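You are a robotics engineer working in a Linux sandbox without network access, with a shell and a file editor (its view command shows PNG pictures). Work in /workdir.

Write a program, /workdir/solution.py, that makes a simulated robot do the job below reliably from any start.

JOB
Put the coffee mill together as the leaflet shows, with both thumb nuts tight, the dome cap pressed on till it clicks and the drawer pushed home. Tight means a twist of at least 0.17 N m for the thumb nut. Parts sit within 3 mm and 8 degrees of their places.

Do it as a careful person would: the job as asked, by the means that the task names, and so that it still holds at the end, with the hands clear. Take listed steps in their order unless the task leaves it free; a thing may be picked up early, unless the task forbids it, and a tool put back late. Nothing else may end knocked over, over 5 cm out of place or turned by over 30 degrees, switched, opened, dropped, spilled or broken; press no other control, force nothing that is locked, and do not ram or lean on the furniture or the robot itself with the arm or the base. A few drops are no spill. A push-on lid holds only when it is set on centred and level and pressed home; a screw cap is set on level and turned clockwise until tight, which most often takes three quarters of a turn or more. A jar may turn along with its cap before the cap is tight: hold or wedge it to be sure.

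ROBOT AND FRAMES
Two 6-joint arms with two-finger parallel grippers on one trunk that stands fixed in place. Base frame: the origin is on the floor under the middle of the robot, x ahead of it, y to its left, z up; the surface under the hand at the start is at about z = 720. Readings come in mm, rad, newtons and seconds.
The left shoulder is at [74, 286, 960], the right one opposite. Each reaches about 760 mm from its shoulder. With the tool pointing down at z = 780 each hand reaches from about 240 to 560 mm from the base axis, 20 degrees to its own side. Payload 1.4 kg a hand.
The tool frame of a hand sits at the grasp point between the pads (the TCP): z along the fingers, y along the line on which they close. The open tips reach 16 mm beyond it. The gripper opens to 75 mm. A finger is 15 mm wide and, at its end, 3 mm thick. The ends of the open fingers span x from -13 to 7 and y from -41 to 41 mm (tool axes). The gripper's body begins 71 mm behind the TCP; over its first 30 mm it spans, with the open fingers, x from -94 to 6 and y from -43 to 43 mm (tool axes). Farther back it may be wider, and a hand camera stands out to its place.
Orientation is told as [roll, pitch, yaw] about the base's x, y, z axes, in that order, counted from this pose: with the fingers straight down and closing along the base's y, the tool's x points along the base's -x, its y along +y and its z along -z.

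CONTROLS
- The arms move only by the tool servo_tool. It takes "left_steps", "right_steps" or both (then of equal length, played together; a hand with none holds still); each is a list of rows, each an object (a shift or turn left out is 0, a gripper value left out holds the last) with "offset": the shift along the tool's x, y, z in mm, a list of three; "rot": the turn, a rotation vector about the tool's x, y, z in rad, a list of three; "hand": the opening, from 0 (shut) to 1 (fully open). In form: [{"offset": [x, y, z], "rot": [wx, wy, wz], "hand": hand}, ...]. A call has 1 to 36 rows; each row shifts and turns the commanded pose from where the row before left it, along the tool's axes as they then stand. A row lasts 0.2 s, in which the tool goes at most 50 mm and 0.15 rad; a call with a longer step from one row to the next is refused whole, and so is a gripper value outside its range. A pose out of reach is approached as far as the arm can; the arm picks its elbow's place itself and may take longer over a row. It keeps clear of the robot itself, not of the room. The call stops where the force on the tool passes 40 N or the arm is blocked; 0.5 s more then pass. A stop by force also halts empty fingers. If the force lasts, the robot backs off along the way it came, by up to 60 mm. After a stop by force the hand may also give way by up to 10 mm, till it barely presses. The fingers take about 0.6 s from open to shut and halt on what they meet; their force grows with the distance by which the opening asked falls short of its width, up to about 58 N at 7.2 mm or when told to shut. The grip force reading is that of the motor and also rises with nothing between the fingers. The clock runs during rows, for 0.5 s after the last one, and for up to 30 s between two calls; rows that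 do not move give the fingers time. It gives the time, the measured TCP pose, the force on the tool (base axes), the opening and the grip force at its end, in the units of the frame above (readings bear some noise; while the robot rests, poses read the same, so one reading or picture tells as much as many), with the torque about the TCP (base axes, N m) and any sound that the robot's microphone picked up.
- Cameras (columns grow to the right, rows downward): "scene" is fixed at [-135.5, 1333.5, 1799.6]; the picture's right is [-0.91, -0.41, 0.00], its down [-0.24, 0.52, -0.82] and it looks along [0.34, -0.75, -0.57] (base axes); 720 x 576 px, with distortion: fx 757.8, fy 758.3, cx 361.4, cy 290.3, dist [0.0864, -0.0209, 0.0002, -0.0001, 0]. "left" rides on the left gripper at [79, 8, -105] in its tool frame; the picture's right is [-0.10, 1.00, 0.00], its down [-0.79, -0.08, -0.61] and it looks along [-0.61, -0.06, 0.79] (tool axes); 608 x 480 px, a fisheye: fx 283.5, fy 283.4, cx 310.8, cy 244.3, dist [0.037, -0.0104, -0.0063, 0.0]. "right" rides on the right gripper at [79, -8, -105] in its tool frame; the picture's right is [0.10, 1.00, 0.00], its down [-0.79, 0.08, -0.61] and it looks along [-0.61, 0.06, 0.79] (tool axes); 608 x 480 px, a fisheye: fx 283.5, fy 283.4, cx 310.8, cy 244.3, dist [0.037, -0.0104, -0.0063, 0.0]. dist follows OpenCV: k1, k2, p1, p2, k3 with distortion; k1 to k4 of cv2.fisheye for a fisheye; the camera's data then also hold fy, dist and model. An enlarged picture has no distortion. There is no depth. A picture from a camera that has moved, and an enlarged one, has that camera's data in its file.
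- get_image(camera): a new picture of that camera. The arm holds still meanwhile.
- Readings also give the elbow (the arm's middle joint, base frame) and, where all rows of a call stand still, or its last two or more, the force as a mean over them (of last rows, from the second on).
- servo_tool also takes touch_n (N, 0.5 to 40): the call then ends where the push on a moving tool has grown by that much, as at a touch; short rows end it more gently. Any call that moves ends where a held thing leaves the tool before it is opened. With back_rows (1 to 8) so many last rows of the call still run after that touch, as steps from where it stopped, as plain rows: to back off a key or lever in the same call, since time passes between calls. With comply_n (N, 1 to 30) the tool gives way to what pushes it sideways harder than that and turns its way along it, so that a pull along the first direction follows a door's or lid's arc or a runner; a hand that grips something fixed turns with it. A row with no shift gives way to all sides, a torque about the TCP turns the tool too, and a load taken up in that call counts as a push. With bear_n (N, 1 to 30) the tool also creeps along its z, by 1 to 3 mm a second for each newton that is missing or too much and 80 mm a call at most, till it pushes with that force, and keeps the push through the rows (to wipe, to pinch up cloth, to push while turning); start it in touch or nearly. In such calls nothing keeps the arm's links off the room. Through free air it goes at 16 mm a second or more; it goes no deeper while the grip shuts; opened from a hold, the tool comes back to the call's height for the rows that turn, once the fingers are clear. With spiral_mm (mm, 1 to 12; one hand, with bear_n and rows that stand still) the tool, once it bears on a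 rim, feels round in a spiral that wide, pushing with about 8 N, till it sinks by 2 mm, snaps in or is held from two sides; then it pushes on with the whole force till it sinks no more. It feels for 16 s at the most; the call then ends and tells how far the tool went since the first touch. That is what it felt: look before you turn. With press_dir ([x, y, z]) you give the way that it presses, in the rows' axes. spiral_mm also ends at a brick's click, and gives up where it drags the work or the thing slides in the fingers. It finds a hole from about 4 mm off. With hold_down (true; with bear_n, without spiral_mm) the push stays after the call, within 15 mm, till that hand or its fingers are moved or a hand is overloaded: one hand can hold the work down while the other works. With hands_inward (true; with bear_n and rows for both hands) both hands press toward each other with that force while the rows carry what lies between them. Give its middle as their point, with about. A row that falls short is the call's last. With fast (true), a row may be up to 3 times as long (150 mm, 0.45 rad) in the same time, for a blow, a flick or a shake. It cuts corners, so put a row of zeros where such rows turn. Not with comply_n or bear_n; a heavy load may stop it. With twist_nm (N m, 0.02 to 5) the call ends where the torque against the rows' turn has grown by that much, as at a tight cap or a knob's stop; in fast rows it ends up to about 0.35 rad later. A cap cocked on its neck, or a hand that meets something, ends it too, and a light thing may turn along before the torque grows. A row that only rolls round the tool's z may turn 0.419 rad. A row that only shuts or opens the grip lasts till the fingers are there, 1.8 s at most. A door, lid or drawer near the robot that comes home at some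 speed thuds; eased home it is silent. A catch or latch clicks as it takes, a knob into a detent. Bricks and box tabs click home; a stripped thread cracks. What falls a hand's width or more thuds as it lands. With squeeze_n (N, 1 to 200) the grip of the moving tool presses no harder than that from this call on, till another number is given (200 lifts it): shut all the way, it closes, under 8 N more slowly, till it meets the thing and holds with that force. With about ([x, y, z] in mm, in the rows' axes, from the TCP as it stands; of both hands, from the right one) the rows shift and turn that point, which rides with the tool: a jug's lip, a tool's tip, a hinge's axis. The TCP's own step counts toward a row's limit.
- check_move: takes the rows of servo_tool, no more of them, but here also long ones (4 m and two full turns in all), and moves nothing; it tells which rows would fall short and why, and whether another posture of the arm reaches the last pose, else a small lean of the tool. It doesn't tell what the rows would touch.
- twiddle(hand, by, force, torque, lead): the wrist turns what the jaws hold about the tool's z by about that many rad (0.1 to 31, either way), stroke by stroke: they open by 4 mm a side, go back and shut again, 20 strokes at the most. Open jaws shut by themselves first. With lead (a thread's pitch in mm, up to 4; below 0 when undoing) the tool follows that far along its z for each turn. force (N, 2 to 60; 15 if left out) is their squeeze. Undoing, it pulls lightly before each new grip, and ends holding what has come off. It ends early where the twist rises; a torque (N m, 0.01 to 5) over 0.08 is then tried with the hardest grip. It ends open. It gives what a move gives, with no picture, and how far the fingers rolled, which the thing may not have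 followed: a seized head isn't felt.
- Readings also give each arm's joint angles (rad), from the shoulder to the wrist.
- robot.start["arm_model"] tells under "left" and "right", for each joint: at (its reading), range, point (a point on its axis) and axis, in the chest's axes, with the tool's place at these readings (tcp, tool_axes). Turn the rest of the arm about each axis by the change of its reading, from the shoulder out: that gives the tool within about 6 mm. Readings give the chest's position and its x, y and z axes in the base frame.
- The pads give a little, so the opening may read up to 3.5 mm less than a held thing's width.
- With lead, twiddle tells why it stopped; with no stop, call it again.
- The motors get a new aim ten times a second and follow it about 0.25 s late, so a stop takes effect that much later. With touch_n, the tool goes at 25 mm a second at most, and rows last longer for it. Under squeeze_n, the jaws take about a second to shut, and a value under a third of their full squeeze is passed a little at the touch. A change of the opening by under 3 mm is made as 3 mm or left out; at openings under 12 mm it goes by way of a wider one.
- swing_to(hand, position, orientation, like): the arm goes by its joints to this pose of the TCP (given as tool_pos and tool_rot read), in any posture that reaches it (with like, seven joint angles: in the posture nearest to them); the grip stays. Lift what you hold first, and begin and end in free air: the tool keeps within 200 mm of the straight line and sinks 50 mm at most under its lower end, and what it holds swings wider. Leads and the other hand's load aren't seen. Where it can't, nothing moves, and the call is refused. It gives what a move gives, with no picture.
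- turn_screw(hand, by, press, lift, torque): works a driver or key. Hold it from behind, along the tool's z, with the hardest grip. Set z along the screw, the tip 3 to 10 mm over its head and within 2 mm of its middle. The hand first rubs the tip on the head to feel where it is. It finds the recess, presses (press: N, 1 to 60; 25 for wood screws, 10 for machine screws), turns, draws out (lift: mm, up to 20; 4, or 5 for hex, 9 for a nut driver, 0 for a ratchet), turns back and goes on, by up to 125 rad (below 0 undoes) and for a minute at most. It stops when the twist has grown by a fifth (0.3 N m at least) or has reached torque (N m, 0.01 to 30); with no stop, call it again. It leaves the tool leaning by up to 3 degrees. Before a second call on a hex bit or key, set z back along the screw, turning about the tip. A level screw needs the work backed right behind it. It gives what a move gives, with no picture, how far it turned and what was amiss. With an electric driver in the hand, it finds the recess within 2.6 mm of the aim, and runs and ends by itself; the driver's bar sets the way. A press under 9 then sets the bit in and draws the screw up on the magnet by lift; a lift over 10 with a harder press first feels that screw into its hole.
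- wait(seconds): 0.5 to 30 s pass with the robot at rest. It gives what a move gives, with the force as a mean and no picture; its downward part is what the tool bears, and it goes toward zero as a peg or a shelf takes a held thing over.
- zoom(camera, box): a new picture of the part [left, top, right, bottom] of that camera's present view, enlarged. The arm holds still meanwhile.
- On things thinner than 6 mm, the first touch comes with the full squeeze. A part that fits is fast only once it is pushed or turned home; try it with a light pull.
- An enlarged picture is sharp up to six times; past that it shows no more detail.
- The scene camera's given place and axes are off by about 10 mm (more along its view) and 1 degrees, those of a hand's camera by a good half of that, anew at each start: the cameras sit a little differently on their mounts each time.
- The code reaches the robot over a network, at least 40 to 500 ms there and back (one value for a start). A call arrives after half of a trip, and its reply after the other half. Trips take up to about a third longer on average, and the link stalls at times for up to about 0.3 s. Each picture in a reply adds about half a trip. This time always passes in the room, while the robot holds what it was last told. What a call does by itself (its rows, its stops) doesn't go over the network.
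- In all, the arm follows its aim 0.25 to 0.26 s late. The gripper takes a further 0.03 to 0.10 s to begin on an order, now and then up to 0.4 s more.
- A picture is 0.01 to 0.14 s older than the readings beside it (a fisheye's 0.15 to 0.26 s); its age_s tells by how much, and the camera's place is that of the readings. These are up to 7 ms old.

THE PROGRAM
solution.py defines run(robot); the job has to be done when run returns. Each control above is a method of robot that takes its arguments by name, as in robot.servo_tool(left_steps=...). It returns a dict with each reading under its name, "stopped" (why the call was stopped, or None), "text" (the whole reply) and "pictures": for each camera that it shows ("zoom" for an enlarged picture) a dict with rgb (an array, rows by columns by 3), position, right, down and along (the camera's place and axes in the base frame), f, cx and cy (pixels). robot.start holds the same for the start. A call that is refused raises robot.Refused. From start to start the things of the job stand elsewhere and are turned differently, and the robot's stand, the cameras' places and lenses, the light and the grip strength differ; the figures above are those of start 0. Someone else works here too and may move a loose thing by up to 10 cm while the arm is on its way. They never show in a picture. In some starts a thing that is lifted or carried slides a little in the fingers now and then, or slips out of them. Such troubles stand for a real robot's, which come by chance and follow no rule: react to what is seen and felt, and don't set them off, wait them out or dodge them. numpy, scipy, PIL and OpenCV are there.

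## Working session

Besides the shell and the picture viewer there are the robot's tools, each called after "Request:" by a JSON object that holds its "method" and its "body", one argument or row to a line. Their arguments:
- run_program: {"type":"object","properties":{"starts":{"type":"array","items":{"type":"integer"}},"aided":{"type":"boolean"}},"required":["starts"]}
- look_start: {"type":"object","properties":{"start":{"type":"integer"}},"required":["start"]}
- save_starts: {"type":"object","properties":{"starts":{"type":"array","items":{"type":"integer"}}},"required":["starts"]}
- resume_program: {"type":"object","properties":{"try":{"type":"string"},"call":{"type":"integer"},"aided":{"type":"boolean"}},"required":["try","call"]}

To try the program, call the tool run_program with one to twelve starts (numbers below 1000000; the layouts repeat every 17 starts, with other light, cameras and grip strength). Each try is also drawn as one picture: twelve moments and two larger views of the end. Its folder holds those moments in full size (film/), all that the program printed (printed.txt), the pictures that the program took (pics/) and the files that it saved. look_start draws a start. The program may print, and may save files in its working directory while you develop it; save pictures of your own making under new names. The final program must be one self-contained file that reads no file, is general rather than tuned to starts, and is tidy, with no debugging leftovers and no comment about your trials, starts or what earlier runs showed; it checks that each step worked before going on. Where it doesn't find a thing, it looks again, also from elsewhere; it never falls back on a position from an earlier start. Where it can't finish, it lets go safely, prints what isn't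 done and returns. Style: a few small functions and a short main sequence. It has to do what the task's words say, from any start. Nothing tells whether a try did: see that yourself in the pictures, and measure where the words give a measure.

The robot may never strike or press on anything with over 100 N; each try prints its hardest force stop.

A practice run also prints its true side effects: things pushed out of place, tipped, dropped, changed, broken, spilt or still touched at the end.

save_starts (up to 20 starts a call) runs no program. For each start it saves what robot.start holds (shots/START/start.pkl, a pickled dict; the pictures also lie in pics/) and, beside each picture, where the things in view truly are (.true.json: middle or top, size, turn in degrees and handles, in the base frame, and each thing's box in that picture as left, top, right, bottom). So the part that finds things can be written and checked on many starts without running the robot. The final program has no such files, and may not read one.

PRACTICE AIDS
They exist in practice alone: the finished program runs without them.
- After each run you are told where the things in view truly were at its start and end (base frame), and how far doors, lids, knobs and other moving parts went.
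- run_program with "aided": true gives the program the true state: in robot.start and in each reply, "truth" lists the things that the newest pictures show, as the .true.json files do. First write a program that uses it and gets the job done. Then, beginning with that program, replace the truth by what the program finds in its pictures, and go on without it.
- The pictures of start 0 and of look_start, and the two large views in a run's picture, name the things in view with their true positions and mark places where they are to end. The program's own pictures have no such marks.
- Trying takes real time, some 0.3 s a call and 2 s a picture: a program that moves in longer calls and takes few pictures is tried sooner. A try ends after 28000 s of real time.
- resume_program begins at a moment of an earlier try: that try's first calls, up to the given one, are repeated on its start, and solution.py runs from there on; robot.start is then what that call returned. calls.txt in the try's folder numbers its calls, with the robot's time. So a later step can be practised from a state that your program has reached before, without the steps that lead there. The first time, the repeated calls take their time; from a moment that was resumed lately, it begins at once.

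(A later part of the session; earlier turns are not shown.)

```bash
cd /workdir && for s in 7 14 6 0 2 3; do echo == $s; sed -n '/CHECKPOINT 5nut/,/CHECKPOINT 6nut/p' runs/028_start$s/log.txt | grep -E "^stroke|^[0-9]+ \[|#|PRINT| h \[" | cut -c1-150 | head -24; done
```

```text
== 7
stroke left tilt 11.99 -145.01 80.01
   h [-0.2 -0.5  6.9 -0.7  0.6  0. ]
   h [ 0.1 -0.9  6.8 -0.8  0.4  0. ]
0 [-0.2  0.2 -1.3] gap 22.6 off [-1.2  0.8 -2.6  0.6  0.2  0.1] M -0.04 F [-9.4  6.1 -0.6] grip 23.5
1 [ 0.1 -0.2 -2.2] gap 22.6 off [ 0.6  2.2 -3.5  0.7 -0.2  0.5] M 0.11 F [-8.1  6.3  0.5] grip 19.3
2 [-1.2  0.3  0.9] gap 22.6 off [ 0.8  1.9  0.3  0.2 -0.1  0.6] M 0.07 F [ 1.7 -0.2  0.4] grip 19.1
3 [ 0.5 -0.5  1.2] gap 22.6 off [ 2.1  2.8 -0.2  0.  -0.2  0.8] M 0.06 F [ 3.4 -2.3  2.2] grip 19.8
4 [1.5 1.  0.8] gap 22.6 off [ 0.   1.6 -1.1  0.1 -0.2  0.7] M 0.06 F [-3.2  2.8  0.3] grip 18.8
5 [-0.9  1.5 -0.4] gap 22.6 off [ 1.5  0.4 -0.   0.  -0.2  0.5] M 0.05 F [ 7.7 -4.9  2.3] grip 19.5
   h [-0.  -0.9  3.  -0.7  0.4  0. ]
6 [-0.9 -0.1 -1.8] gap 22.6 off [ 2.4  1.6 -1.9 -0.4 -0.1  0.9] M 0.08 F [ 9.6 -5.4  1.9] grip 18.8
7 [-0.6  0.4  0.1] gap 22.6 off [ 1.3  0.3 -0.3 -0.3  0.1  0.8] M 0.08 F [ 3.2 -2.2  2.5] grip 19.6
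8 [-1.2 -0.7  0.7] gap 22.6 off [ 0.7  1.1 -0.6 -0.   0.4  0.5] M 0.09 F [-8.2  7.  -0.3] grip 20.0
9 [ 0.5 -0.9 -0.3] gap 23.2 off [-0.9 -0.5 -1.  -0.2  0.3  1.8] M 0.23 F [-1.3  1.2  0.6] grip 26.0
   #574 left servo_tool F[-0.9  1.6  0.3] M[-0.49, -0.47, 0.07] gap 18.3 :: stopped in row 24 (left hand): the held thing left the tool; the commanded
10 [-0.1 -0.8  0.3] gap 18.3 off [  3.1 -10.2   1.5  -3.2   0.4  70.6] M 0.07 F [-0.9  1.6  0.3] grip 40.1
   h [ 0.2 -0.6  0.6 -0.7  0.1 -0. ]
   #585 left servo_tool F[-0.2  1.3  0. ] M[0.01, -0.05, 0.01] gap 20.8 :: stopped in row 13 (left hand): the held thing left the tool; the commanded 
11 [-2.5  2.5 -4.9] gap 20.8 off [ 12.7  -1.8  -3.   -5.2  -1.  150.3] M 0.01 F [-0.2  1.3  0. ] grip 0.2
   h [ 0.2 -0.8  0.6 -0.6  0.4  0. ]
   #595 left servo_tool F[ 0.3 -0.5 -0.5] M[-0.03, -0.02, 0.06] gap 21.4 :: stopped in row 16 (left hand): the held thing left the tool; the commanded
12 [-0.7  0.4 -0.4] gap 21.4 off [ 17.2   0.3  -2.7  -5.6   0.5 136.6] M 0.06 F [ 0.3 -0.5 -0.5] grip 0.0
   h [ 0.2 -0.8  0.8 -0.7  0.4 -0. ]
   #606 left servo_tool F[-1.6  0.7  0.9] M[-0.08, -0.06, -0.01] gap 20.8 :: stopped in row 19 (left hand): the held thing left the tool; the commande
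== 14
stroke left tilt 29.99 -95.01 50.0
   h [-1.4 -1.   7.9  0.1  0.4  0. ]
   h [-1.6 -1.1  7.6  0.1  0.4  0. ]
0 [ 0.2 -0.2 -1.2] gap 23.4 off [ 0.8  2.4 -4.   1.2 -0.4  0.4] M 0.05 F [-7.9  1.3 -0.1] grip 19.4
1 [-0.2  0.9 -0.2] gap 23.8 off [ 1.5  4.3 -1.9  1.3 -0.1  0.5] M 0.06 F [-8.1  1.9  0.2] grip 21.4
2 [ 0.5 -0.2  0. ] gap 24.0 off [ 0.7  2.3 -0.4  0.9 -0.7  0.6] M 0.11 F [ 1.3 -0.2  0.6] grip 21.6
3 [-0.8  0.7  1.4] gap 22.7 off [ 0.5  1.3 -0.2  0.7 -0.8  0.5] M 0.07 F [-6.   1.2  0.8] grip 14.8
4 [ 1.2  0.7 -0.5] gap 22.7 off [ 0.7  3.  -2.8  1.1 -0.5  0.7] M 0.08 F [-10.4   3.5  -0.8] grip 12.8
5 [-1.  -0.8  0.3] gap 22.6 off [ 0.8  3.1  0.1  0.9 -0.4  0.6] M 0.04 F [ 6.3 -1.2  3.6] grip 16.0
   h [-1.5 -1.   5.2  0.2  0.3 -0. ]
6 [0.3 0.1 1.2] gap 22.6 off [ 0.9  2.1  0.4  0.8 -0.6  0.8] M 0.07 F [-1.4  2.   1.7] grip 16.0
7 [ 0.4 -0.3 -0.2] gap 22.6 off [ 0.6  1.5 -2.8  0.9 -0.5  0.4] M 0.06 F [-9.7  1.4 -0.4] grip 16.8
8 [ 1.3 -0.8  1.5] gap 22.6 off [ 1.   0.2 -2.9  0.8 -0.8  0.6] M 0.07 F [ 6.4 -2.3  1.4] grip 16.2
9 [0.  1.7 0.5] gap 22.6 off [ 0.6  0.7 -1.8  0.8 -0.4  0.7] M 0.07 F [-10.8   3.3   0.1] grip 15.6
10 [-0.1 -0.6  0.8] gap 22.6 off [ 0.7  2.1 -2.4  1.1 -0.4  0.6] M 0.04 F [-6.8  1.9  0.6] grip 16.4
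11 [-0.3 -0.3  0.7] gap 22.6 off [ 0.7  2.3 -0.8  1.  -0.3  0.7] M 0.04 F [-10.2   3.1   0.1] grip 15.9
   h [-1.6 -1.   3.   0.2  0.3 -0. ]
12 [-0.8  0.3 -1.3] gap 22.6 off [-0.1  3.3 -1.1  0.7 -0.1  0.6] M 0.04 F [-4.1  0.9 -0.6] grip 16.3
13 [ 0.2 -1.3 -2.1] gap 22.6 off [-0.3  2.  -3.9  1.6  0.4  0.6] M 0.06 F [-9.6  4.8  0.1] grip 16.5
14 [ 0.7 -0.4 -0.4] gap 22.6 off [ 0.2  2.4 -1.7  1.3  0.2  0.5] M 0.04 F [-6.2  2.8  0.3] grip 12.0
15 [-0.2 -1.7 -1. ] gap 24.0 off [ 0.   1.3 -3.   1.1  0.5  1.4] M 0.14 F [-6.9  1.3  0.4] grip 24.3
   #790 left servo_tool F[0.6 0.8 0.2] M[-0.01, 0.0, 0.0] gap 20.0 :: stopped in row 20 (left hand): the held thing left the tool; the commanded pose 
16 [ 1.  -0.4  1.7] gap 20.0 off [  3.3 -11.4   2.7  -2.   -1.3  17. ] M 0.0 F [0.6 0.8 0.2] grip 0.1
   h [-1.4 -1.   1.8  0.1  0.5  0. ]
== 6
stroke left tilt 11.99 -140.01 90.01
   h [-1.  -2.8  6.7  0.6  1.  -0. ]
   h [-0.6 -2.6  6.4  0.4  1.2  0. ]
0 [ 0.8 -0.7 -1.7] gap 23.4 off [-0.3  0.7 -3.3  0.3 -0.3  0.4] M 0.02 F [-7.4  3.7  0.5] grip 31.0
1 [ 1.1 -0.5  2.4] gap 22.6 off [ 1.2  1.3  1.   0.3 -0.4  0.7] M 0.05 F [-1.3  1.8  1.6] grip 23.0
2 [ 0.5 -0.9  2.1] gap 22.4 off [ 0.7  1.7  0.5 -0.1 -0.3  1. ] M 0.09 F [-4.1  2.8  0.9] grip 24.4
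3 [0.4 0.6 0.2] gap 22.6 off [-0.2  1.  -0.7  0.1  0.2  0.7] M 0.09 F [-7.   4.3  0.5] grip 20.2
4 [ 0.  -0.7  0.9] gap 22.4 off [-0.3  1.3 -0.5 -0.3  0.3  1.2] M 0.1 F [-5.1  3.5  0.1] grip 23.5
5 [-1.2  0.9  1.4] gap 22.4 off [ 0.   1.4  0.2 -0.4  0.3  1.2] M 0.08 F [-7.4  5.1  0.7] grip 23.3
   h [ 0.  -2.9  2.8  0.6  1.   0. ]
6 [ 0.3 -0.8 -0.5] gap 22.6 off [ 0.9  0.3 -1.3 -0.8  0.2  1.2] M 0.07 F [ 0.5 -0.2  3.5] grip 22.8
7 [0.5 0.2 0.1] gap 22.4 off [ 0.3  0.8 -1.1 -0.9  0.2  0.9] M 0.09 F [-0.6  1.2  1.9] grip 24.1
8 [ 0.7 -1.4  0.2] gap 22.4 off [ 0.4  0.9 -0.8  0.   0.3  1.1] M 0.07 F [-7.8  5.   1.5] grip 24.3
9 [ 0.4 -0.8  0.2] gap 23.4 off [-0.9 -1.8 -0.8 -0.7  0.4  2.9] M 0.37 F [ 3.7 -1.   2.4] grip 30.0
10 [-4.9 -6.6  0.7] gap 20.0 off [29.  34.6 -2.2  6.  -5.5  4.1] M 0.06 F [ 7.4 -3.2  1.7] grip 0.0
PRINT Trying again: the case is not where it was.
PRINT Trying again: the nut lies otherwise than it seemed.
stroke left tilt 11.99 -130.01 85.01
   h [-0.2 -2.4  0.   0.7  1.   0. ]
   h [-0.4 -2.7 -0.1  0.3  0.7 -0. ]
   #583 left servo_tool F[-0.1  0.5 -0.3] M[-0.09, -0.09, 0.03] gap 21.6 :: stopped in row 14 (left hand): the held thing left the tool; the commanded
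0 [-0.1  0.2 -2. ] gap 21.6 off [ 12.8  -1.3  -0.1  -4.   -1.  131.1] M 0.03 F [-0.1  0.5 -0.3] grip 0.0
   h [ 1.6 -3.2  1.2  0.5  0.5 -0. ]
   #592 left servo_tool F[ 0.1 -0.4  0.2] M[-0.03, -0.04, 0.0] gap 20.4 :: stopped in row 20 (left hand): the held thing left the tool; the commanded 
== 0
stroke left tilt 11.99 -150.01 80.01
   h [-0.1 -1.5  8.   0.2  0.6 -0. ]
   h [-0.8 -1.   6.5  0.3  0.6  0. ]
0 [-0.2 -0.8 -1.5] gap 22.7 off [ 1.1 -0.4 -2.1 -0.3 -0.5  0.3] M 0.06 F [ 2.9 -0.1  0.9] grip 20.4
1 [ 0.6 -0.4  2.4] gap 22.7 off [ 0.6 -1.6  1.2 -0.4 -0.1  0.8] M 0.11 F [ 7.5 -4.2  4.7] grip 16.4
2 [-0.6  0.5 -0.4] gap 22.7 off [ 0.4  0.7 -1.7 -0.1  0.5  0.8] M 0.11 F [-7.7  5.6  0.5] grip 16.3
3 [0.6 0.1 1.1] gap 22.7 off [-0.4 -1.5 -0.4 -0.2  0.3  0.7] M 0.05 F [-4.1  2.6  1.8] grip 16.7
4 [1.5 0.5 0.1] gap 22.7 off [-0.8 -0.3 -2.5 -0.3  0.8  1. ] M 0.05 F [-6.2  4.4  0.3] grip 16.7
5 [ 0.1  0.3 -0.1] gap 22.7 off [-0.1 -2.3 -1.3 -0.6  0.4  0.7] M 0.05 F [ 7.8 -5.4  2. ] grip 16.1
   h [-0.3 -1.4  3.3  0.1  0.6 -0. ]
6 [ 0.7  0.6 -0.7] gap 22.4 off [ 1.   0.6 -1.  -0.5  0.2  0.9] M 0.08 F [ 7.1 -3.8  2.5] grip 18.4
7 [ 1.2  0.  -1.1] gap 22.7 off [ 0.8  0.4 -1.5 -0.1  0.1  0.8] M 0.05 F [ 4.7 -2.5  2. ] grip 17.0
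8 [-0.8 -0.3 -0.2] gap 22.7 off [-0.2 -1.2 -1.2 -0.6  0.2  0.7] M 0.04 F [ 4.4 -2.4  4.9] grip 14.9
9 [-0.5 -0.9 -0.1] gap 24.1 off [-2.7 -1.3 -3.  -0.3  0.8  1.4] M 0.18 F [-9.1  5.6 -0.2] grip 26.4
   #725 left servo_tool F[-1.2  1.7 -0.7] M[0.02, -0.03, 0.02] gap 18.8 :: stopped in row 2 (left hand): the held thing left the tool; the commanded p
10 [-1.7  0.6 -0.3] gap 18.8 off [  -0.1   -1.     0.7   -0.3    0.3 -129.9] M 0.02 F [-1.2  1.7 -0.7] grip 2.6
   h [-0.1 -1.1  1.   0.3  0.3  0. ]
   #735 left servo_tool F[-0.4  1.7  0.5] M[-0.04, -0.05, 0.05] gap 19.6 :: stopped in row 2 (left hand): the held thing left the tool; the commanded 
11 [1.6 8.5 6.3] gap 19.6 off [  -0.3    8.4    5.4   -0.4    0.5 -132.4] M 0.05 F [-0.4  1.7  0.5] grip 3.6
   h [-0.3 -1.5  1.2 -0.   0.5 -0. ]
12 [ 2.3  9.  17.8] gap 20.2 off [ 1.8  0.8  8.  -2.  -0.  -2.1] M 0.04 F [ 5.  -4.7  2.5] grip 0.1
   h [-0.6 -1.5  0.9  0.   0.4  0. ]
   #749 left servo_tool F[-2.5  1.8 -0.7] M[-0.03, -0.04, 0.05] gap 19.9 :: stopped in row 9 (left hand): the held thing left the tool; the commanded 
13 [2.3 6.2 3.2] gap 19.9 off [  11.1    6.8    3.2    1.7   -0.4 -178.9] M 0.05 F [-2.5  1.8 -0.7] grip 0.0
== 2
stroke left tilt 5.99 -140.01 95.01
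   h [ 0.1 -0.   7.7  0.1  0.5 -0. ]
   h [-0.3 -0.1  6.5 -0.1  0.4 -0. ]
0 [0.7 0.8 1.2] gap 23.9 off [1.4 1.3 0.2 0.9 0.1 0.1] M 0.07 F [ 2.1 -1.   1.8] grip 24.7
1 [-0.3  0.8 -0.1] gap 21.3 off [ 24.1 -13.6   6.   -2.9  -5.5  -0.9] M 0.05 F [1.3 0.  0.2] grip 0.1
2 [-1.6  0.8  0.1] gap 19.8 off [ 24.4 -14.7   6.9  -3.2  -5.6  -0.4] M 0.03 F [ 2.4 -1.6  1.3] grip 0.0
   h [-0.8 -0.3  6.   1.   0.1  0. ]
3 [-0.3 10.3 13.5] gap 20.9 off [ 2.4 13.5  8.9  0.7 -0.2 -4.5] M 0.04 F [ 6.5 -3.8  0.3] grip 0.3
   h [-0.1  0.5  5.5  1.  -0.2 -0. ]
4 [ 1.1 11.3 19. ] gap 20.5 off [ 5.5  9.1  7.9 -0.5 -0.6 -4.5] M 0.04 F [ 2.6 -0.4  2.5] grip 0.0
   h [-0.4 -0.7  6.3  0.6 -0.2  0. ]
5 [ 1.8 12.9  4.5] gap 20.5 off [-1.5  1.6  8.8 -1.2 -0.1 -3. ] M 0.04 F [ 4.  -3.2  3. ] grip 0.3
   h [-0.8 -0.6  6.6  0.5  0.  -0. ]
6 [0.1 7.7 5.3] gap 22.4 off [-2.4 -1.8  4.9 -1.3  0.3 -3.3] M 0.04 F [ 4.6 -3.5  2.3] grip 9.7
7 [-0.4  4.9  5.9] gap 22.4 off [-1.7 -0.3  4.8 -1.   0.2 -3.2] M 0.03 F [ 0.1 -1.1 -0.5] grip 14.4
8 [1.1 3.9 4.4] gap 22.4 off [-1.3 -0.4  3.  -0.7  0.2 -3.3] M 0.05 F [-0.7  0.7  1.9] grip 12.6
9 [1.3 3.5 2. ] gap 22.4 off [ 0.5  0.7  1.8 -0.6  0.3 -3.1] M 0.05 F [ 2.3 -2.3  2.1] grip 16.6
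10 [0.6 2.7 1.8] gap 22.4 off [ 0.4  1.2  1.9 -0.2  0.3 -3.3] M 0.07 F [-5.1  3.2  0. ] grip 16.7
11 [1.8 3.1 1.7] gap 22.4 off [ 0.2  0.5  0.5 -0.8  0.5 -3.1] M 0.07 F [ 3.6 -2.1  1.6] grip 16.0
   h [-0.3 -1.   1.9 -0.   0.2 -0. ]
12 [1.3 2.3 0.8] gap 22.8 off [ 0.2 -0.5  0.4 -0.3  0.2 -3.4] M 0.01 F [-5.2  3.   0.6] grip 13.1
13 [2.7 1.9 0. ] gap 22.4 off [ 4.6  0.3 -1.5 -0.8 -0.  -3.5] M 0.03 F [-5.4  3.2 -0.4] grip 16.5
14 [2.3 5.3 0. ] gap 22.4 off [ 3.3 -2.6  0.1 -1.4 -0.6 -3.7] M 0.05 F [ 8.8 -4.8 -0.4] grip 13.3
   #645 left servo_tool F[ 0.5 -1.2  0.8] M[0.02, -0.01, 0.09] gap 20.1 :: stopped in row 19 (left hand): the held thing left the tool; the commanded 
== 3
stroke left tilt 47.99 -95.01 40.0
   h [-1.6 -0.1  6.1  0.3 -1.2 -0. ]
   h [-0.7  0.2  6.5  0.1 -0.5  0. ]
0 [ 0.2 -0.9  0.2] gap 24.0 off [ 0.5  1.  -2.9  0.9  0.2  0.1] M 0.07 F [-3.7  0.8  0.4] grip 27.2
1 [ 0.6 -0.1  1.8] gap 24.0 off [ 0.2 -1.9 -3.8  0.6 -0.3  0. ] M 0.09 F [-6.1 -0.6 -0.9] grip 26.8
2 [0.7 1.1 0.6] gap 24.0 off [ 0.3 -1.3 -2.9  0.7 -0.1 -0. ] M 0.06 F [-5.8 -0.6  0.8] grip 26.6
3 [1.  0.8 0.8] gap 24.0 off [ 0.6 -1.  -3.5  0.5 -0.3 -0.2] M 0.07 F [-9.3  0.3  0.7] grip 26.2
4 [-0.3 -0.3 -1.4] gap 24.0 off [ 0.3 -1.2 -4.4  0.9 -0.4 -0. ] M 0.05 F [-5.3 -0.5  0.3] grip 26.5
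5 [1.5 0.5 1.3] gap 24.0 off [ 0.1 -2.1 -3.5  0.6 -0.4 -0.3] M 0.03 F [-4.8  0.8  1. ] grip 27.1
   h [-0.5  0.4  4.4  0.2 -0.6  0. ]
6 [ 0.8  0.5 -0.6] gap 24.0 off [ 1.4  1.9 -3.6  1.5 -0.5  0.4] M 0.1 F [-8.1  1.   1.1] grip 25.9
7 [-0.5  0.4 -1.1] gap 23.6 off [ 1.3  2.2 -3.   1.3 -0.4  0.6] M 0.05 F [-0.2  0.8 -0.1] grip 26.5
8 [-0.4  0.1 -0.7] gap 23.6 off [ 1.   2.4 -5.6  1.5 -0.7  0.7] M 0.08 F [-8.2  0.6  0.8] grip 25.7
9 [ 0.1 -0.1  1.3] gap 23.2 off [ 1.5  2.1 -1.4  0.6 -0.5  0.6] M 0.07 F [ 9.6 -2.4  2.7] grip 20.3
10 [-0.5  0.8  1.8] gap 22.4 off [ 0.5  1.2 -3.6  1.4 -0.8  0.5] M 0.03 F [-3.1  0.7  0. ] grip 18.3
11 [-0.9 -0.9  1.2] gap 22.4 off [ 0.4  1.9 -2.6  1.6 -0.4  0.6] M 0.09 F [-7.6  1.3  2.9] grip 16.0
   h [ 0.1 -0.7  5.9 -0.1 -0.6 -0. ]
12 [-0.4 -0.3 -1.5] gap 22.4 off [ 0.5  2.2 -3.3  1.3 -0.3  0.4] M -0.01 F [ 1.5 -0.5  0.6] grip 16.8
13 [-1.  -0.3 -1.5] gap 22.4 off [ 0.9  3.2 -3.6  1.3  0.   0.2] M 0.01 F [-6.3  1.3  0.4] grip 16.2
14 [ 0.5 -0.4  1. ] gap 22.4 off [-0.1  0.2 -2.3  1.3  0.1  0.5] M -0.03 F [3.5 2.4 2.6] grip 16.3
15 [-0.1 -1.1  1. ] gap 23.2 off [ 0.2  1.8 -1.9  1.2  0.6  1.2] M 0.28 F [-6.2  1.6  1.4] grip 19.0
   #666 left servo_tool F[ 0.8 -0.3  0.4] M[0.01, 0.01, 0.01] gap 19.2 :: stopped in row 14 (left hand): the held thing left the tool; the commanded p
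16 [0.3 0.3 0.8] gap 19.2 off [-13.    5.2  -0.3   2.1   0.4  54.7] M 0.01 F [ 0.8 -0.3  0.4] grip 0.0
   h [-1.8 -0.3  0.2  0.3 -1.3  0. ]
```

```bash
cd /workdir && ls runs/028_start2 | grep -v -E "^[dos][0-9]" ; sed -n '/CHECKPOINT 5nut/,$p' runs/028_start2/log.txt | cut -c1-230 | sed -n '18,60p'; sed -n '570,610p' runs/028_start2/calls.txt | cut -c1-200
```

```text
calls.txt
cp_0drawer.pkl
cp_1bush.pkl
cp_2burr.pkl
cp_3spindle.pkl
cp_4hopper.pkl
cp_5nut.pkl
cp_burr_held.pkl
cp_burr_in.pkl
cp_bush_held.pkl
cp_bush_in.pkl
cp_cal.pkl
cp_drawer_held.pkl
cp_drawer_in.pkl
cp_found.pkl
cp_hopper_held.pkl
cp_hopper_in.pkl
cp_nut_held.pkl
cp_nut_in.pkl
cp_snug521.pkl
cp_spindle_held.pkl
cp_spindle_in.pkl
film
film.png
log.txt
pics
printed.txt
solution.py
truth.pkl
   sink [ 1.8 -0.7 14.8  0.  -0.2 -0. ] [ 1.4 -0.7  1.3]
   sink [ 1.6 -0.6 14.6 -0.3 -0.3 -0. ] [1.6 0.1 2.2]
   sink [ 1.8 -0.6 14.5 -0.4 -0.5  0. ] [ 0.1 -0.7  3.1]
   stuck [ 1.8 -0.6 14.5 -0.4 -0.5  0. ]
   felt [ 0.9 -0.1 14.5 -0.2  0.2 -0. ] [-0.4 -0.1  2. ] bias [-0.5 -0.2  0. ]
   sink [ 0.9 -0.3 14.8 -0.4 -0.3 -0. ] [ 0.7 -0.8  2. ]
   sink [ 0.9 -0.5 14.7 -0.5 -0.4 -0. ] [ 1.2 -0.2  4. ]
 d127 mill 0.78 [ 1.8  1.3  0.8 -0.8 -0.1  0.7]
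 d128 nut 0.84 at [-52.5  53.8  18.9] lean 1 yaw 15 moved [ 0.1 -0.   0.  -0.1 -0.3  0. ]
   stuck [ 1.6 -0.4 14.9 -0.4 -0.7 -0. ]
   felt [ 0.   0.9  6.8 -0.  -0.  -0. ] [ 1.9 -1.  -1.7] bias [-0.5 -0.8  0. ]
 d129 mill 0.77 [ 1.4 -0.1  1.  -0.7 -0.   0.5]
 d130 nut 0.85 at [-53.6  55.2  11. ] lean 1 yaw 17 moved [-0.1 -0.7  0.6  0.3  0.1  1.3]
  miss [ 0.5  1.   7.   0.1 -0.2  0. ]
CHECKPOINT nut_in 586 pics 144 t 921.2 cpu 119.11
stroke left tilt 5.99 -140.01 95.01
 d131 mill 0.77 [ 1.3  0.9  0.1  0.1 -0.   0.4]
 d132 nut 0.80 at [-54.   54.1  11.7] lean 1 yaw 16 moved [-0.4 -0.1  0.6  0.8  0.7  0.1]
   h [ 0.1 -0.   7.7  0.1  0.5 -0. ]
 d133 mill 0.72 [0.9 0.7 0.  0.4 0.  0.3]
 d134 nut 0.78 at [-54.5  54.1  10.5] lean 1 yaw 15 moved [-0.7 -0.2 -1.   0.1 -0.1 -0.5]
   h [-0.3 -0.1  6.5 -0.1  0.4 -0. ]
0 [0.7 0.8 1.2] gap 23.9 off [1.4 1.3 0.2 0.9 0.1 0.1] M 0.07 F [ 2.1 -1.   1.8] grip 24.7
1 [-0.3  0.8 -0.1] gap 21.3 off [ 24.1 -13.6   6.   -2.9  -5.5  -0.9] M 0.05 F [1.3 0.  0.2] grip 0.1
2 [-1.6  0.8  0.1] gap 19.8 off [ 24.4 -14.7   6.9  -3.2  -5.6  -0.4] M 0.03 F [ 2.4 -1.6  1.3] grip 0.0
 d135 mill 0.73 [ 8.5 -4.4  1.2 -0.5  0.1  6.2]
 d136 nut 0.73 at [-55.   53.9  10. ] lean 1 yaw 11 moved [  1.9 -11.2   1.4   0.3  -0.2   0.8]
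   h [-0.8 -0.3  6.   1.   0.1  0. ]
3 [-0.3 10.3 13.5] gap 20.9 off [ 2.4 13.5  8.9  0.7 -0.2 -4.5] M 0.04 F [ 6.5 -3.8  0.3] grip 0.3
 d137 mill 0.76 [ 8.  -4.2  1.2 -0.7  0.4  6.5]
 d138 nut 0.76 at [-54.3  54.6   9.5] lean 0 yaw 10 moved [-0.2  0.7 -0.4 -0.2  0.1  0.7]
   h [-0.1  0.5  5.5  1.  -0.2 -0. ]
4 [ 1.1 11.3 19. ] gap 20.5 off [ 5.5  9.1  7.9 -0.5 -0.6 -4.5] M 0.04 F [ 2.6 -0.4  2.5] grip 0.0
 d139 mill 0.71 [ 7.9 -5.5  1.5 -0.6  0.1  6.2]
 d140 nut 0.73 at [-54.6  53.5  10.3] lean 0 yaw 11 moved [ 0.  -2.1  0.9 -0.3 -0.5  1.7]
   h [-0.4 -0.7  6.3  0.6 -0.2  0. ]
5 [ 1.8 12.9  4.5] gap 20.5 off [-1.5  1.6  8.8 -1.2 -0.1 -3. ] M 0.04 F [ 4.  -3.2  3. ] grip 0.3
 d141 mill 0.71 [ 7.4 -5.3  0.3 -0.4  0.3  6.2]
 d142 nut 0.76 at [-54.9  53.5  10.6] lean 0 yaw 10 moved [-0.8  0.2 -0.6  0.1  0.5  0.3]
   h [-0.8 -0.6  6.6  0.5  0.  -0. ]
6 [0.1 7.7 5.3] gap 22.4 off [-2.4 -1.8  4.9 -1.3  0.3 -3.3] M 0.04 F [ 4.6 -3.5  2.3] grip 9.7
7 [-0.4  4.9  5.9] gap 22.4 off [-1.7 -0.3  4.8 -1.   0.2 -3.2] M 0.03 F [ 0.1 -1.1 -0.5] grip 14.4
8 [1.1 3.9 4.4] gap 22.4 off [-1.3 -0.4  3.  -0.7  0.2 -3.3] M 0.05 F [-0.7  0.7  1.9] grip 12.6
570 893.8 s get_image
571 895.3 s servo_tool
572 896.3 s servo_tool
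573 897.4 s servo_tool
574 898.3 s servo_tool
575 906.1 s servo_tool
576 907.2 s servo_tool
577 908.3 s servo_tool
578 908.5 s get_image
579 909.0 s zoom
580 910.1 s servo_tool
581 918.0 s servo_tool
582 918.9 s servo_tool
583 919.9 s servo_tool
584 921.2 s servo_tool
585 921.4 s get_image
586 921.9 s zoom
587 923.6 s servo_tool
588 931.1 s servo_tool
589 931.3 s get_image
590 932.0 s zoom
591 933.5 s servo_tool
592 934.4 s servo_tool
593 934.6 s get_image
594 935.4 s zoom
595 936.6 s servo_tool
596 944.3 s servo_tool
597 951.7 s servo_tool
598 952.6 s servo_tool
599 960.5 s servo_tool
600 968.0 s servo_tool
601 968.9 s servo_tool
602 976.6 s servo_tool
603 984.1 s servo_tool
604 985.5 s servo_tool
605 986.4 s servo_tool
606 986.6 s get_image
607 987.4 s zoom
608 988.5 s servo_tool
609 989.4 s servo_tool
610 990.3 s servo_tool
```

```bash
cd /workdir && grep -h -A7 "final 200" runs/028_start{0,7,14,6,2,3}/log.txt | grep -vE "^--| d[0-9]" | awk '/final/{printf "\n%s |",$0;next}{printf " %s",$NF}'; echo; grep -h "heard" runs/028_start*/log.txt | sed 's/.*heard/heard/' | cut -c1-80 | sort | uniq -c; sed -n '/CHECKPOINT 6nut/,$p' runs/028_start14/log.txt | cut -c1-170 | grep -v "^|" | head -190
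```

```text
   final 200 23.0 58.1 -0.07 | -0.09 -0.04 0.03 0.16 0.48 0.49
   final 200 23.8 57.5 0.0 | 0.2 0.24 0.23 0.16 0.13 0.05
   final 200 23.6 50.8 -0.04 | 0.17 0.54 0.46 0.31 0.19 0.21
   final 200 23.2 50.5 -0.01 | 0.08 0.04 0.01 -0.05 0.0 0.15
   final 200 22.7 55.2 -0.08 | -0.05 0.06 0.3 0.2 0.24 0.61
   final 200 23.5 55.2 -0.03 | 0.1 0.16 0.1 0.06 0.01 -0.01
   final 200 23.6 58.4 0.0 | 0.16 0.21 0.27 0.32 0.13 0.09
   final 200 22.6 57.8 -0.05 | -0.06 0.07 0.13 0.35 0.38 0.66
   final 200 23.9 51.1 -0.04 | 0.14 0.16 0.19 0.15 0.14 0.1
   final 200 23.6 55.8 -0.01 | 0.13 0.22 0.29 0.36 0.23 0.2
      2 heard: snap
      1 heard: thud
      1 heard: thud, thud
CHECKPOINT 6nut 837 pics 184 t 1666.6 cpu 119.8
PLAN collar right cost 2.6 G [-3.3 -5.7 14.2] tilt 41.99 w 33 place None
 d168 collar 0.84 at [-227.5 -382.4  -85. ] lean 0 yaw 5 moved [-3.1 -3.  -3.5  2.4  1.  -0.1]
 d169 collar 0.89 at [-228.7 -383.2  -86.1] lean 0 yaw 5 moved [-1.2 -0.7 -1.2 -0.1  0.2 -0.1]
   off [ 2.2  0.3  2.6  0.2 -0.6 -0. ]
 d170 collar 0.89 at [-228.8 -383.2  -86.4] lean 0 yaw 5 moved [-0.1 -0.1 -0.3 -0.1  0.   0.1]
   off [ 2.1 -0.   2.4  0.6 -0.4 -0.5]
 d171 collar 0.89 at [-228.9 -383.6  -86.9] lean 0 yaw 5 moved [-0.1 -0.3 -0.5 -0.3  0.   0.1]
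   off [ 2.1  0.1  2.4  0.7 -0.5 -0.4]
   gap 32.8
 d172 collar 0.89 at [-229.5 -383.4  -62.3] lean 1 yaw 5 moved [ 2.2  0.   0.1 -0.  -0.5  0. ]
CHECKPOINT collar_held 865 pics 189 t 1709.9 cpu 122.72
 d173 mill 0.79 [ 4.1  1.   0.3 -0.3 -0.6  0.2]
 d174 collar 0.80 at [-5.9 -4.7 96.3] lean 1 yaw -29 moved [ 0.1  0.2 -0.1  0.1  0.1  0.1]
 d175 spindle 0.83 at [-0.2  0.4 -5.6] lean 2 yaw -29 moved [ -0.   -0.3   1.2   1.3  -0.1 -30.3]
 d176 mill 0.79 [ 3.7  0.9  0.8 -0.2 -0.5  0.2]
   line up [ 0.3  0.1  0.6 -0.1 -0.1 -0.2]
   sink [-1.4 -1.1 27.8 -0.4  0.4 -0. ] [ 1.7  0.3 -1.4]
   sink [ 0.6  0.8 26.4  0.2  0.  -0. ] [1.7 0.4 0.3]
   sink [ 1.2  0.8 24.9  0.2 -0.2 -0. ] [0.6 0.2 0. ]
   sink [ 1.2  1.5 21.5  0.2 -0.1 -0. ] [0.7 1.1 0. ]
   sink [ 2.9  1.6 19.8  0.8 -0.9 -0. ] [1.6 0.5 3.4]
   stuck [ 2.9  1.6 19.8  0.8 -0.9 -0. ]
   felt [ 0.4 -1.6 19.6 -0.2 -0.1 -0. ] [4.7 3.2 1.8] bias [ 1.5  3.2 -1.3]
   sink [ 1.1  1.8 20.5  0.3 -0.4  0. ] [7.  5.1 2.2]
   sink [ 1.5  1.1 19.2  0.3 -0.5 -0. ] [2.2 0.9 4.1]
 d177 mill 0.81 [ 3.8 -0.1 -0.8 -0.2 -0.4  0. ]
 d178 collar 0.80 at [-0.4  0.3 76. ] lean 1 yaw -30 moved [-0.4 -0.3  0.1 -0.2  0.2  0. ]
 d179 spindle 0.91 at [-0.2  0.2 -5.4] lean 2 yaw -30 moved [ 0.  -0.1  0.2  0.  -0.2 -0.3]
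   stuck [ 1.2  1.9 21.   0.2 -0.4  0. ]
   felt [-0.2  0.1 21.  -0.   0.1  0. ] [0.5 0.2 2.3] bias [ 1.6  3.1 -1.3]
   sink [ 0.1 -0.9 17.7 -0.1  0.3 -0. ] [ 8.4  4.8 -0.4]
   sink [-1.8  0.6 12.5 -0.2  0.3  0. ] [ 1.3  0.9 -0.5]
   sink [-0.2 -0.5  8.2 -0.   0.1 -0. ] [4.  2.9 1.7]
   sink [-0.9  0.5  1.7  0.  -0.1  0. ] [-0.6 -0.3 -0.1]
   sink [-0.3 -0.1  0.5  0.  -0.1 -0. ] [-1.6 -0.2  0.4]
 d180 mill 0.81 [ 3.6  0.   0.7 -0.3 -0.5 -0. ]
 d181 collar 0.86 at [-2.2 -1.4 55.3] lean 1 yaw -30 moved [-0.6  0.1  0.9  0.3  0.2  0.1]
  miss [-0.6  0.2  0.3  0.5  0.1  0. ]
CHECKPOINT collar_in 896 pics 196 t 1769.9 cpu 125.56
CHECKPOINT 7collar 896 pics 196 t 1769.9 cpu 125.59
PLAN crank right cost 6.07 G [-4.7  0.  17.1] tilt 17.99 w 18 place [-230.6 -142.9  -85.3]
 d182 crank 0.83 at [-222.8 -295.   -85.5] lean 1 yaw 45 moved [-1.3 -1.1 -1.6  0.4 -0.5 -0.3]
 d183 crank 0.80 at [-224.  -293.6  -85.5] lean 0 yaw 46 moved [-1.2  1.4 -0.  -0.3  0.1  0.2]
   off [ 1.4 -2.4  1.5  0.3 -0.2 -0.3]
 d184 crank 0.81 at [-224.2 -293.1  -85.7] lean 1 yaw 46 moved [-0.2  0.5 -0.2 -0.1 -0.3  0.1]
   off [ 1.3 -2.2  1.9 -0.3 -0.  -0. ]
 d185 crank 0.80 at [-224.7 -293.   -85.7] lean 0 yaw 46 moved [-0.5  0.1  0.   0.   0.2  0.1]
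   off [ 1.4 -1.8  1.6 -0.4 -0.5 -0.2]
   gap 17.4
 d186 crank 0.86 at [-227.3 -283.7  -64.5] lean 2 yaw 45 moved [ 2.9 -0.5 -1.7 -0.4 -0.9 -1.3]
   #924 right servo_tool F[-0.2 -0.5  2.6] M[-0.03, 0.13, 0.04] gap 0.0 :: stopped in row 17 (right hand): the held thing left the tool; the commanded pose is now the mea
PRINT Trying again: the hand was stopped on its way.
 d187 scan right [-252.3 -197.   122.7] t 1831.0 cpu 139.7
 d188 spot [-213.6 -170.9] r 48 -> crank ERR 2 lean 0 true 0 cpu 140.91
PLAN crank right cost 5.0 G [76.6 -6.2 26.7] tilt 35.99 w 24 place None
 d189 crank 0.77 at [-238.7 -140.   -83.6] lean 1 yaw -62 moved [-0.8 -0.  -0.5 -0.6  1.1 -0.1]
 d190 crank 0.84 at [-240.  -139.3  -83.4] lean 1 yaw -62 moved [-1.3  0.7  0.2  0.  -0.2  0.1]
   off [ 1.2 -0.1  0.6 -0.   0.2  0.1]
   gap 22.6
 d191 crank 0.84 at [-239.1 -139.6  -57.2] lean 1 yaw -61 moved [ 0.2  0.  -0.1 -0.   0.5  1.1]
CHECKPOINT crank_held 937 pics 206 t 1847.7 cpu 142.36
 d192 mill 0.77 [ 3.6  0.  -0.3 -0.4 -0.7  0.2]
 d193 crank 0.89 at [ -1.6  -2.7 101.3] lean 0 yaw -120 moved [-0.1 -0.   0.   0.1  0.2 -0.1]
 d194 spindle 0.84 at [-0.2  0.1 -5.8] lean 2 yaw -31 moved [-0.  -0.1 -0.4 -0.3  0.1 -1.7]
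 d195 mill 0.78 [ 3.5  0.3 -1.6 -0.6 -0.6  0.1]
   line up [ 0.3  0.3  2.8  0.2 -0.4  0.2]
   sink [ 0.5  0.5 28.6  0.3 -0.5  0.3] [-0.9 -0.4 -0.5]
   sink [ 0.3  1.2 25.3  0.3 -0.2 -0.1] [-1.2 -0.3  0. ]
   sink [ 0.8  0.9 20.9  0.4 -0.2 -0.1] [-0.8 -0.5 -0.6]
   sink [ 0.8  1.3 17.2  0.  -0.2 -0.1] [-2.3 -1.3  0.7]
   sink [ 2.2  0.5 12.4  0.1 -0.3 -0.2] [ 1.3  0.3 -0.3]
   sink [ 3.3  1.3 11.6  0.4 -1.  -0. ] [ 0.6 -1.1  1.8]
   stuck [ 3.3  1.3 11.6  0.4 -1.  -0. ]
   felt [ 2.  -0.3 11.7 -0.1  0.  -0.5] [3.  2.2 2.4] bias [-3.1 -0.7  0. ]
   sink [ 1.9  0.4 12.2 -0.  -0.8  0.2] [4.  2.7 0.5]
   sink [ 3.5 -0.4 11.8  0.3 -1.2  0.1] [5.  3.8 2.4]
 d196 mill 0.75 [ 4.8 -2.  -0.3 -0.4 -0.8  0.1]
 d197 crank 0.88 at [ 1.3  1.1 75.3] lean 3 yaw -121 moved [ 0.3  0.2  0.8  0.3 -0.7  0.1]
 d198 spindle 0.91 at [-0.2  0.1 -5.9] lean 2 yaw -31 moved [ 0.  -0.1 -0.1 -0.4 -0.2  0.3]
   stuck [ 3.1  1.7 11.3  0.5 -1.7 -0.1]
   felt [ 1.1  0.7 11.6  0.3 -0.2 -0.1] [6.1 4.  2.6] bias [-3.8 -1.2  0. ]
   sink [ 1.   0.8 11.9 -0.  -0.4  0.2] [3.  2.3 0.8]
   sink [ 2.3  1.2 10.9  0.2 -0.8  0.3] [ 2.4  1.1 -0.4]
 d199 mill 0.77 [ 4.5 -2.1 -0.5 -0.5 -0.8  0.1]
 d200 crank 0.88 at [ 0.6  0.7 75.4] lean 2 yaw -121 moved [ 0.   0.   0.2  0.1 -0.3  0. ]
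 d201 spindle 0.91 at [-0.2  0.  -5.9] lean 2 yaw -32 moved [ 0.  -0.1  0.  -0.1 -0.  -0.7]
   stuck [ 2.4  1.2 11.4  0.3 -1.1  1. ]
   felt [ 0.2  1.6 11.8  0.  -0.4  0.3] [6.4 4.3 1.8] bias [-4.  -2.2  0. ]
   sink [ 0.7 -0.4 11.  -0.2 -0.4 -0.1] [-3.8 -3.  -0.9]
   sink [ 1.8 -0.1 10.8 -0.  -0.6 -0. ] [-3.3 -0.2 -0.4]
   sink [ 2.6  1.6 10.6  0.2 -0.9  0.1] [3.1 2.2 2.6]
 d202 mill 0.76 [ 4.1 -1.7 -0.8 -0.6 -0.8  0.1]
 d203 crank 0.88 at [ 1.3  0.7 75.2] lean 2 yaw -122 moved [ 0.   0.1  0.3  0.1 -0.4  0.1]
 d204 spindle 0.94 at [-0.2  0.  -6. ] lean 2 yaw -32 moved [ 0.   0.  -0.1  0.2  0.1 -0.9]
   stuck [ 2.9  1.4 11.2  0.3 -1.3  0.9]
   felt [ 0.4 -0.4 11.6  0.1 -0.2 -0.4] [2.7 1.8 2.2] bias [-3.9 -2.1  0. ]
   sink [ 0.6 -0.5 12.1  0.  -0.2  0. ] [-2.1 -1.4 -1.6]
   sink [ 1.6  0.7 11.7  0.2 -0.5  0.2] [2.6 1.2 1.2]
 d205 mill 0.76 [ 4.  -1.5 -0.6 -0.5 -0.7  0.1]
 d206 crank 0.88 at [-0.   0.  75.6] lean 2 yaw -122 moved [ 0.1  0.   0.2  0.1 -0.2  0. ]
 d207 spindle 0.86 at [-0.2  0.1 -6. ] lean 2 yaw -39 moved [-0.   0.1  0.   0.3  0.1 -6.6]
   stuck [ 1.5  0.7 11.6  0.1 -0.8  6.8]
 d208 mill 0.78 [ 3.6 -0.2 -0.7 -0.5 -0.7  0.2]
 d209 crank 0.89 at [ -7.   -5.  104.2] lean 1 yaw -128 moved [-0.5 -0.1  0.2 -0.3 -0.  -0.3]
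 d210 spindle 0.87 at [-0.2  0.3 -5.7] lean 1 yaw -38 moved [-0.1  0.2  0.3  0.   0.4  1.2]
 d211 mill 0.77 [ 5.2 -2.5 -1.1 -0.4 -0.7 -0. ]
   line up [-0.5  2.   2.2  0.2  0.1  0.5]
 d212 mill 0.78 [ 5.1 -2.6 -0.7 -0.4 -0.6 -0. ]
   line up [ 0.6  0.1  0.5  0.1 -0.2 -0.1]
   sink [ 0.9 -0.  24.3  0.1 -0.2 -0.2] [0.9 0.6 0.7]
   sink [ 0.7  0.4 23.7  0.1 -0.2 -0.1] [-0.9 -1.1 -0.4]
   sink [ 0.7  0.3 20.   0.1 -0.2 -0.1] [2.2 0.2 0.1]
   sink [ 0.7 -0.5 14.6  0.  -0.1 -0.2] [0.6 1.1 1.2]
   sink [ 2.1  0.6 11.8  0.3 -0.5 -0.1] [0.9 1.3 0.5]
   sink [ 2.4  0.8 11.8  0.4 -0.8  0.2] [1.6 0.6 2.9]
   stuck [ 2.4  0.8 11.8  0.4 -0.8  0.2]
   felt [-1.  -0.4  3.1 -0.3  1.2 -0.3] [2.9 2.6 1.2] bias [-0.1 -0.3  2.7]
   sink [-0.6  0.3  0.6  0.  -0.1  0.4] [2.9 2.8 0.7]
 d213 mill 0.77 [ 4.4 -1.8 -1.3 -0.3 -0.6  0. ]
 d214 crank 0.84 at [ 0.5 -0.7 65. ] lean 6 yaw -128 moved [ 1.5  0.5  1.   6.3 -1.2 -0.3]
  miss [ 1.5 -0.   1.   6.4 -1.5 -0. ]
CHECKPOINT crank_in 1002 pics 223 t 1969.7 cpu 148.64
CHECKPOINT 8crank 1002 pics 223 t 1969.7 cpu 148.66
PLAN cap right cost 5.54 G [-3.3  5.7 21.7] tilt 41.99 w 16 place None
 d215 cap 0.92 at [ -20.1 -218.1  -74. ] lean 0 yaw -0 moved [-0.5 -5.7  4.4 -0.2  5.5  0.3]
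 d216 cap 0.88 at [ -22.1 -216.9  -74. ] lean 0 yaw -2 moved [-1.9  1.2 -0.   0.1 -0.1 -1.1]
   off [ 1.1 -1.6 -3.2 -0.2  0.2 -0. ]
 d217 cap 0.88 at [ -21.4 -214.6  -73.1] lean 0 yaw -1 moved [ 0.7  2.3  1.  -0.2 -0.3 -0.7]
   off [-1.6 -2.3 -0.8  0.3  0.3  0.1]
 d218 cap 0.89 at [ -22.2 -215.   -73.9] lean 0 yaw -2 moved [-0.8 -0.3 -0.9  0.   0.3 -1.3]
   off [ 0.9  0.2  2.1  0.1 -0.3 -0.1]
   gap 14.6
 d219 cap 0.90 at [ -24.4 -214.5  -50.1] lean 1 yaw -0 moved [ 0.7  1.   0.5 -0.2  0.   0.1]
CHECKPOINT cap_held 1022 pics 228 t 2000.4 cpu 151.28
 d220 mill 0.74 [ 3.5  0.7 -0.7 -0.1 -0.4  0.2]
 d221 cap 0.89 at [ 0.  -5.8 92.4] lean 2 yaw 89 moved [ 1.1  0.5 -0.5 -0.9  0.3 -0.8]
 d222 spindle 0.73 at [-0.2  0.2 -5.8] lean 1 yaw -38 moved [-0.  -0.  -0.1  0.5  0.3  0. ]
 d223 mill 0.75 [ 3.6  0.7 -0.  -0.  -0.6 -0.2]
   line up [-0.1  0.1 -1.7  0.1  0.1  0.2]
   sink [0.5 0.2 9.  0.1 0.  0. ] [2.2 0.9 0.5]
   sink [ 0.8  1.4  6.9  0.5 -0.6  0. ] [4.5 2.8 0.7]
   sink [-0.5  1.1  6.9  0.2 -0.2 -0. ] [-8.3 -5.8 -2.8]
   sink [-0.1  1.   6.8  0.3 -0.2  0. ] [1.1 0.9 0.6]
 d224 mill 0.76 [ 2.9  0.8 -0.5 -0.1 -0.6  0. ]
 d225 cap 0.88 at [ 0.2 -0.6 82.3] lean 1 yaw 90 moved [-0.   0.   0.   0.2 -0.2 -0.2]
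 d226 spindle 0.38 at [-0.2  0.3 -5.8] lean 1 yaw -52 moved [  0.    0.    0.    0.1   0.5 -14.5]
   stuck [ 0.7  0.9  7.3  0.5 -0.4  0. ]
   felt [-2.1 -0.4  6.9 -0.4  0.5  0. ] [-8.7 -5.1 -1. ] bias [0.9 2.6 6.5]
   sink [ 1.5  1.8  7.7  0.3 -0.6 -0. ] [-3.5 -2.7 -2. ]
   sink [ 2.3  0.9  7.2  0.3 -0.6  0. ] [ 0.1 -0.4  0.2]
   sink [ 2.3  1.   5.3  0.4 -0.8  0. ] [0.8 0.7 0. ]
 d227 mill 0.75 [ 3.9 -0.2 -0.1 -0.1 -0.8  0.1]
 d228 cap 0.88 at [ 1.1  0.5 79.9] lean 2 yaw 89 moved [ 0.   0.   0.   0.4 -0.9 -0.6]
 d229 spindle 0.42 at [-0.2  0.2 -5.8] lean 2 yaw -39 moved [-0.  -0.   0.  -0.  -0.4 -1.1]
   stuck [ 1.6  2.   4.9  0.9 -1.4  0. ]
CHECKPOINT cap_on 1044 pics 235 t 2041.0 cpu 154.89
   press 5 [ 0.7  0.3 -0.2 -0.2  0.2 -0. ] [0.3 0.  1.1]
   press 10 [-1.5  0.3 -2.9 -0.4  0.5 -0. ] [-4.1 -1.8  7.3]
   #1047 right servo_tool F[0.  0.8 0.3] M[0.06, -0.06, -0.01] gap 14.6 :: stopped in row 3 (right hand): the arm was blocked; the commanded pose is now the measured one
   press 15 [ 4.8  2.5  3.4  1.1 -1.3  0. ] [0.  0.8 0.3]
 d230 mill 0.71 [ 3.9 -0.6 -1.  -0.4 -0.3  0.2]
 d231 cap 0.89 at [ 1.7  0.4 75.9] lean 1 yaw 90 moved [-0.8 -0.9 -2.5 -0.6  0.7  0.2]
  miss [ 2.2  1.9  0.9  0.6 -0.8 -0. ]
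CHECKPOINT cap_in 1052 pics 237 t 2052.6 cpu 155.73
CHECKPOINT 9cap 1052 pics 237 t 2052.6 cpu 155.75
PRINT The coffee mill is put together.
END wall 3646.13 calls 1055 pics 237 t 2062.3 cpu 155.89
```

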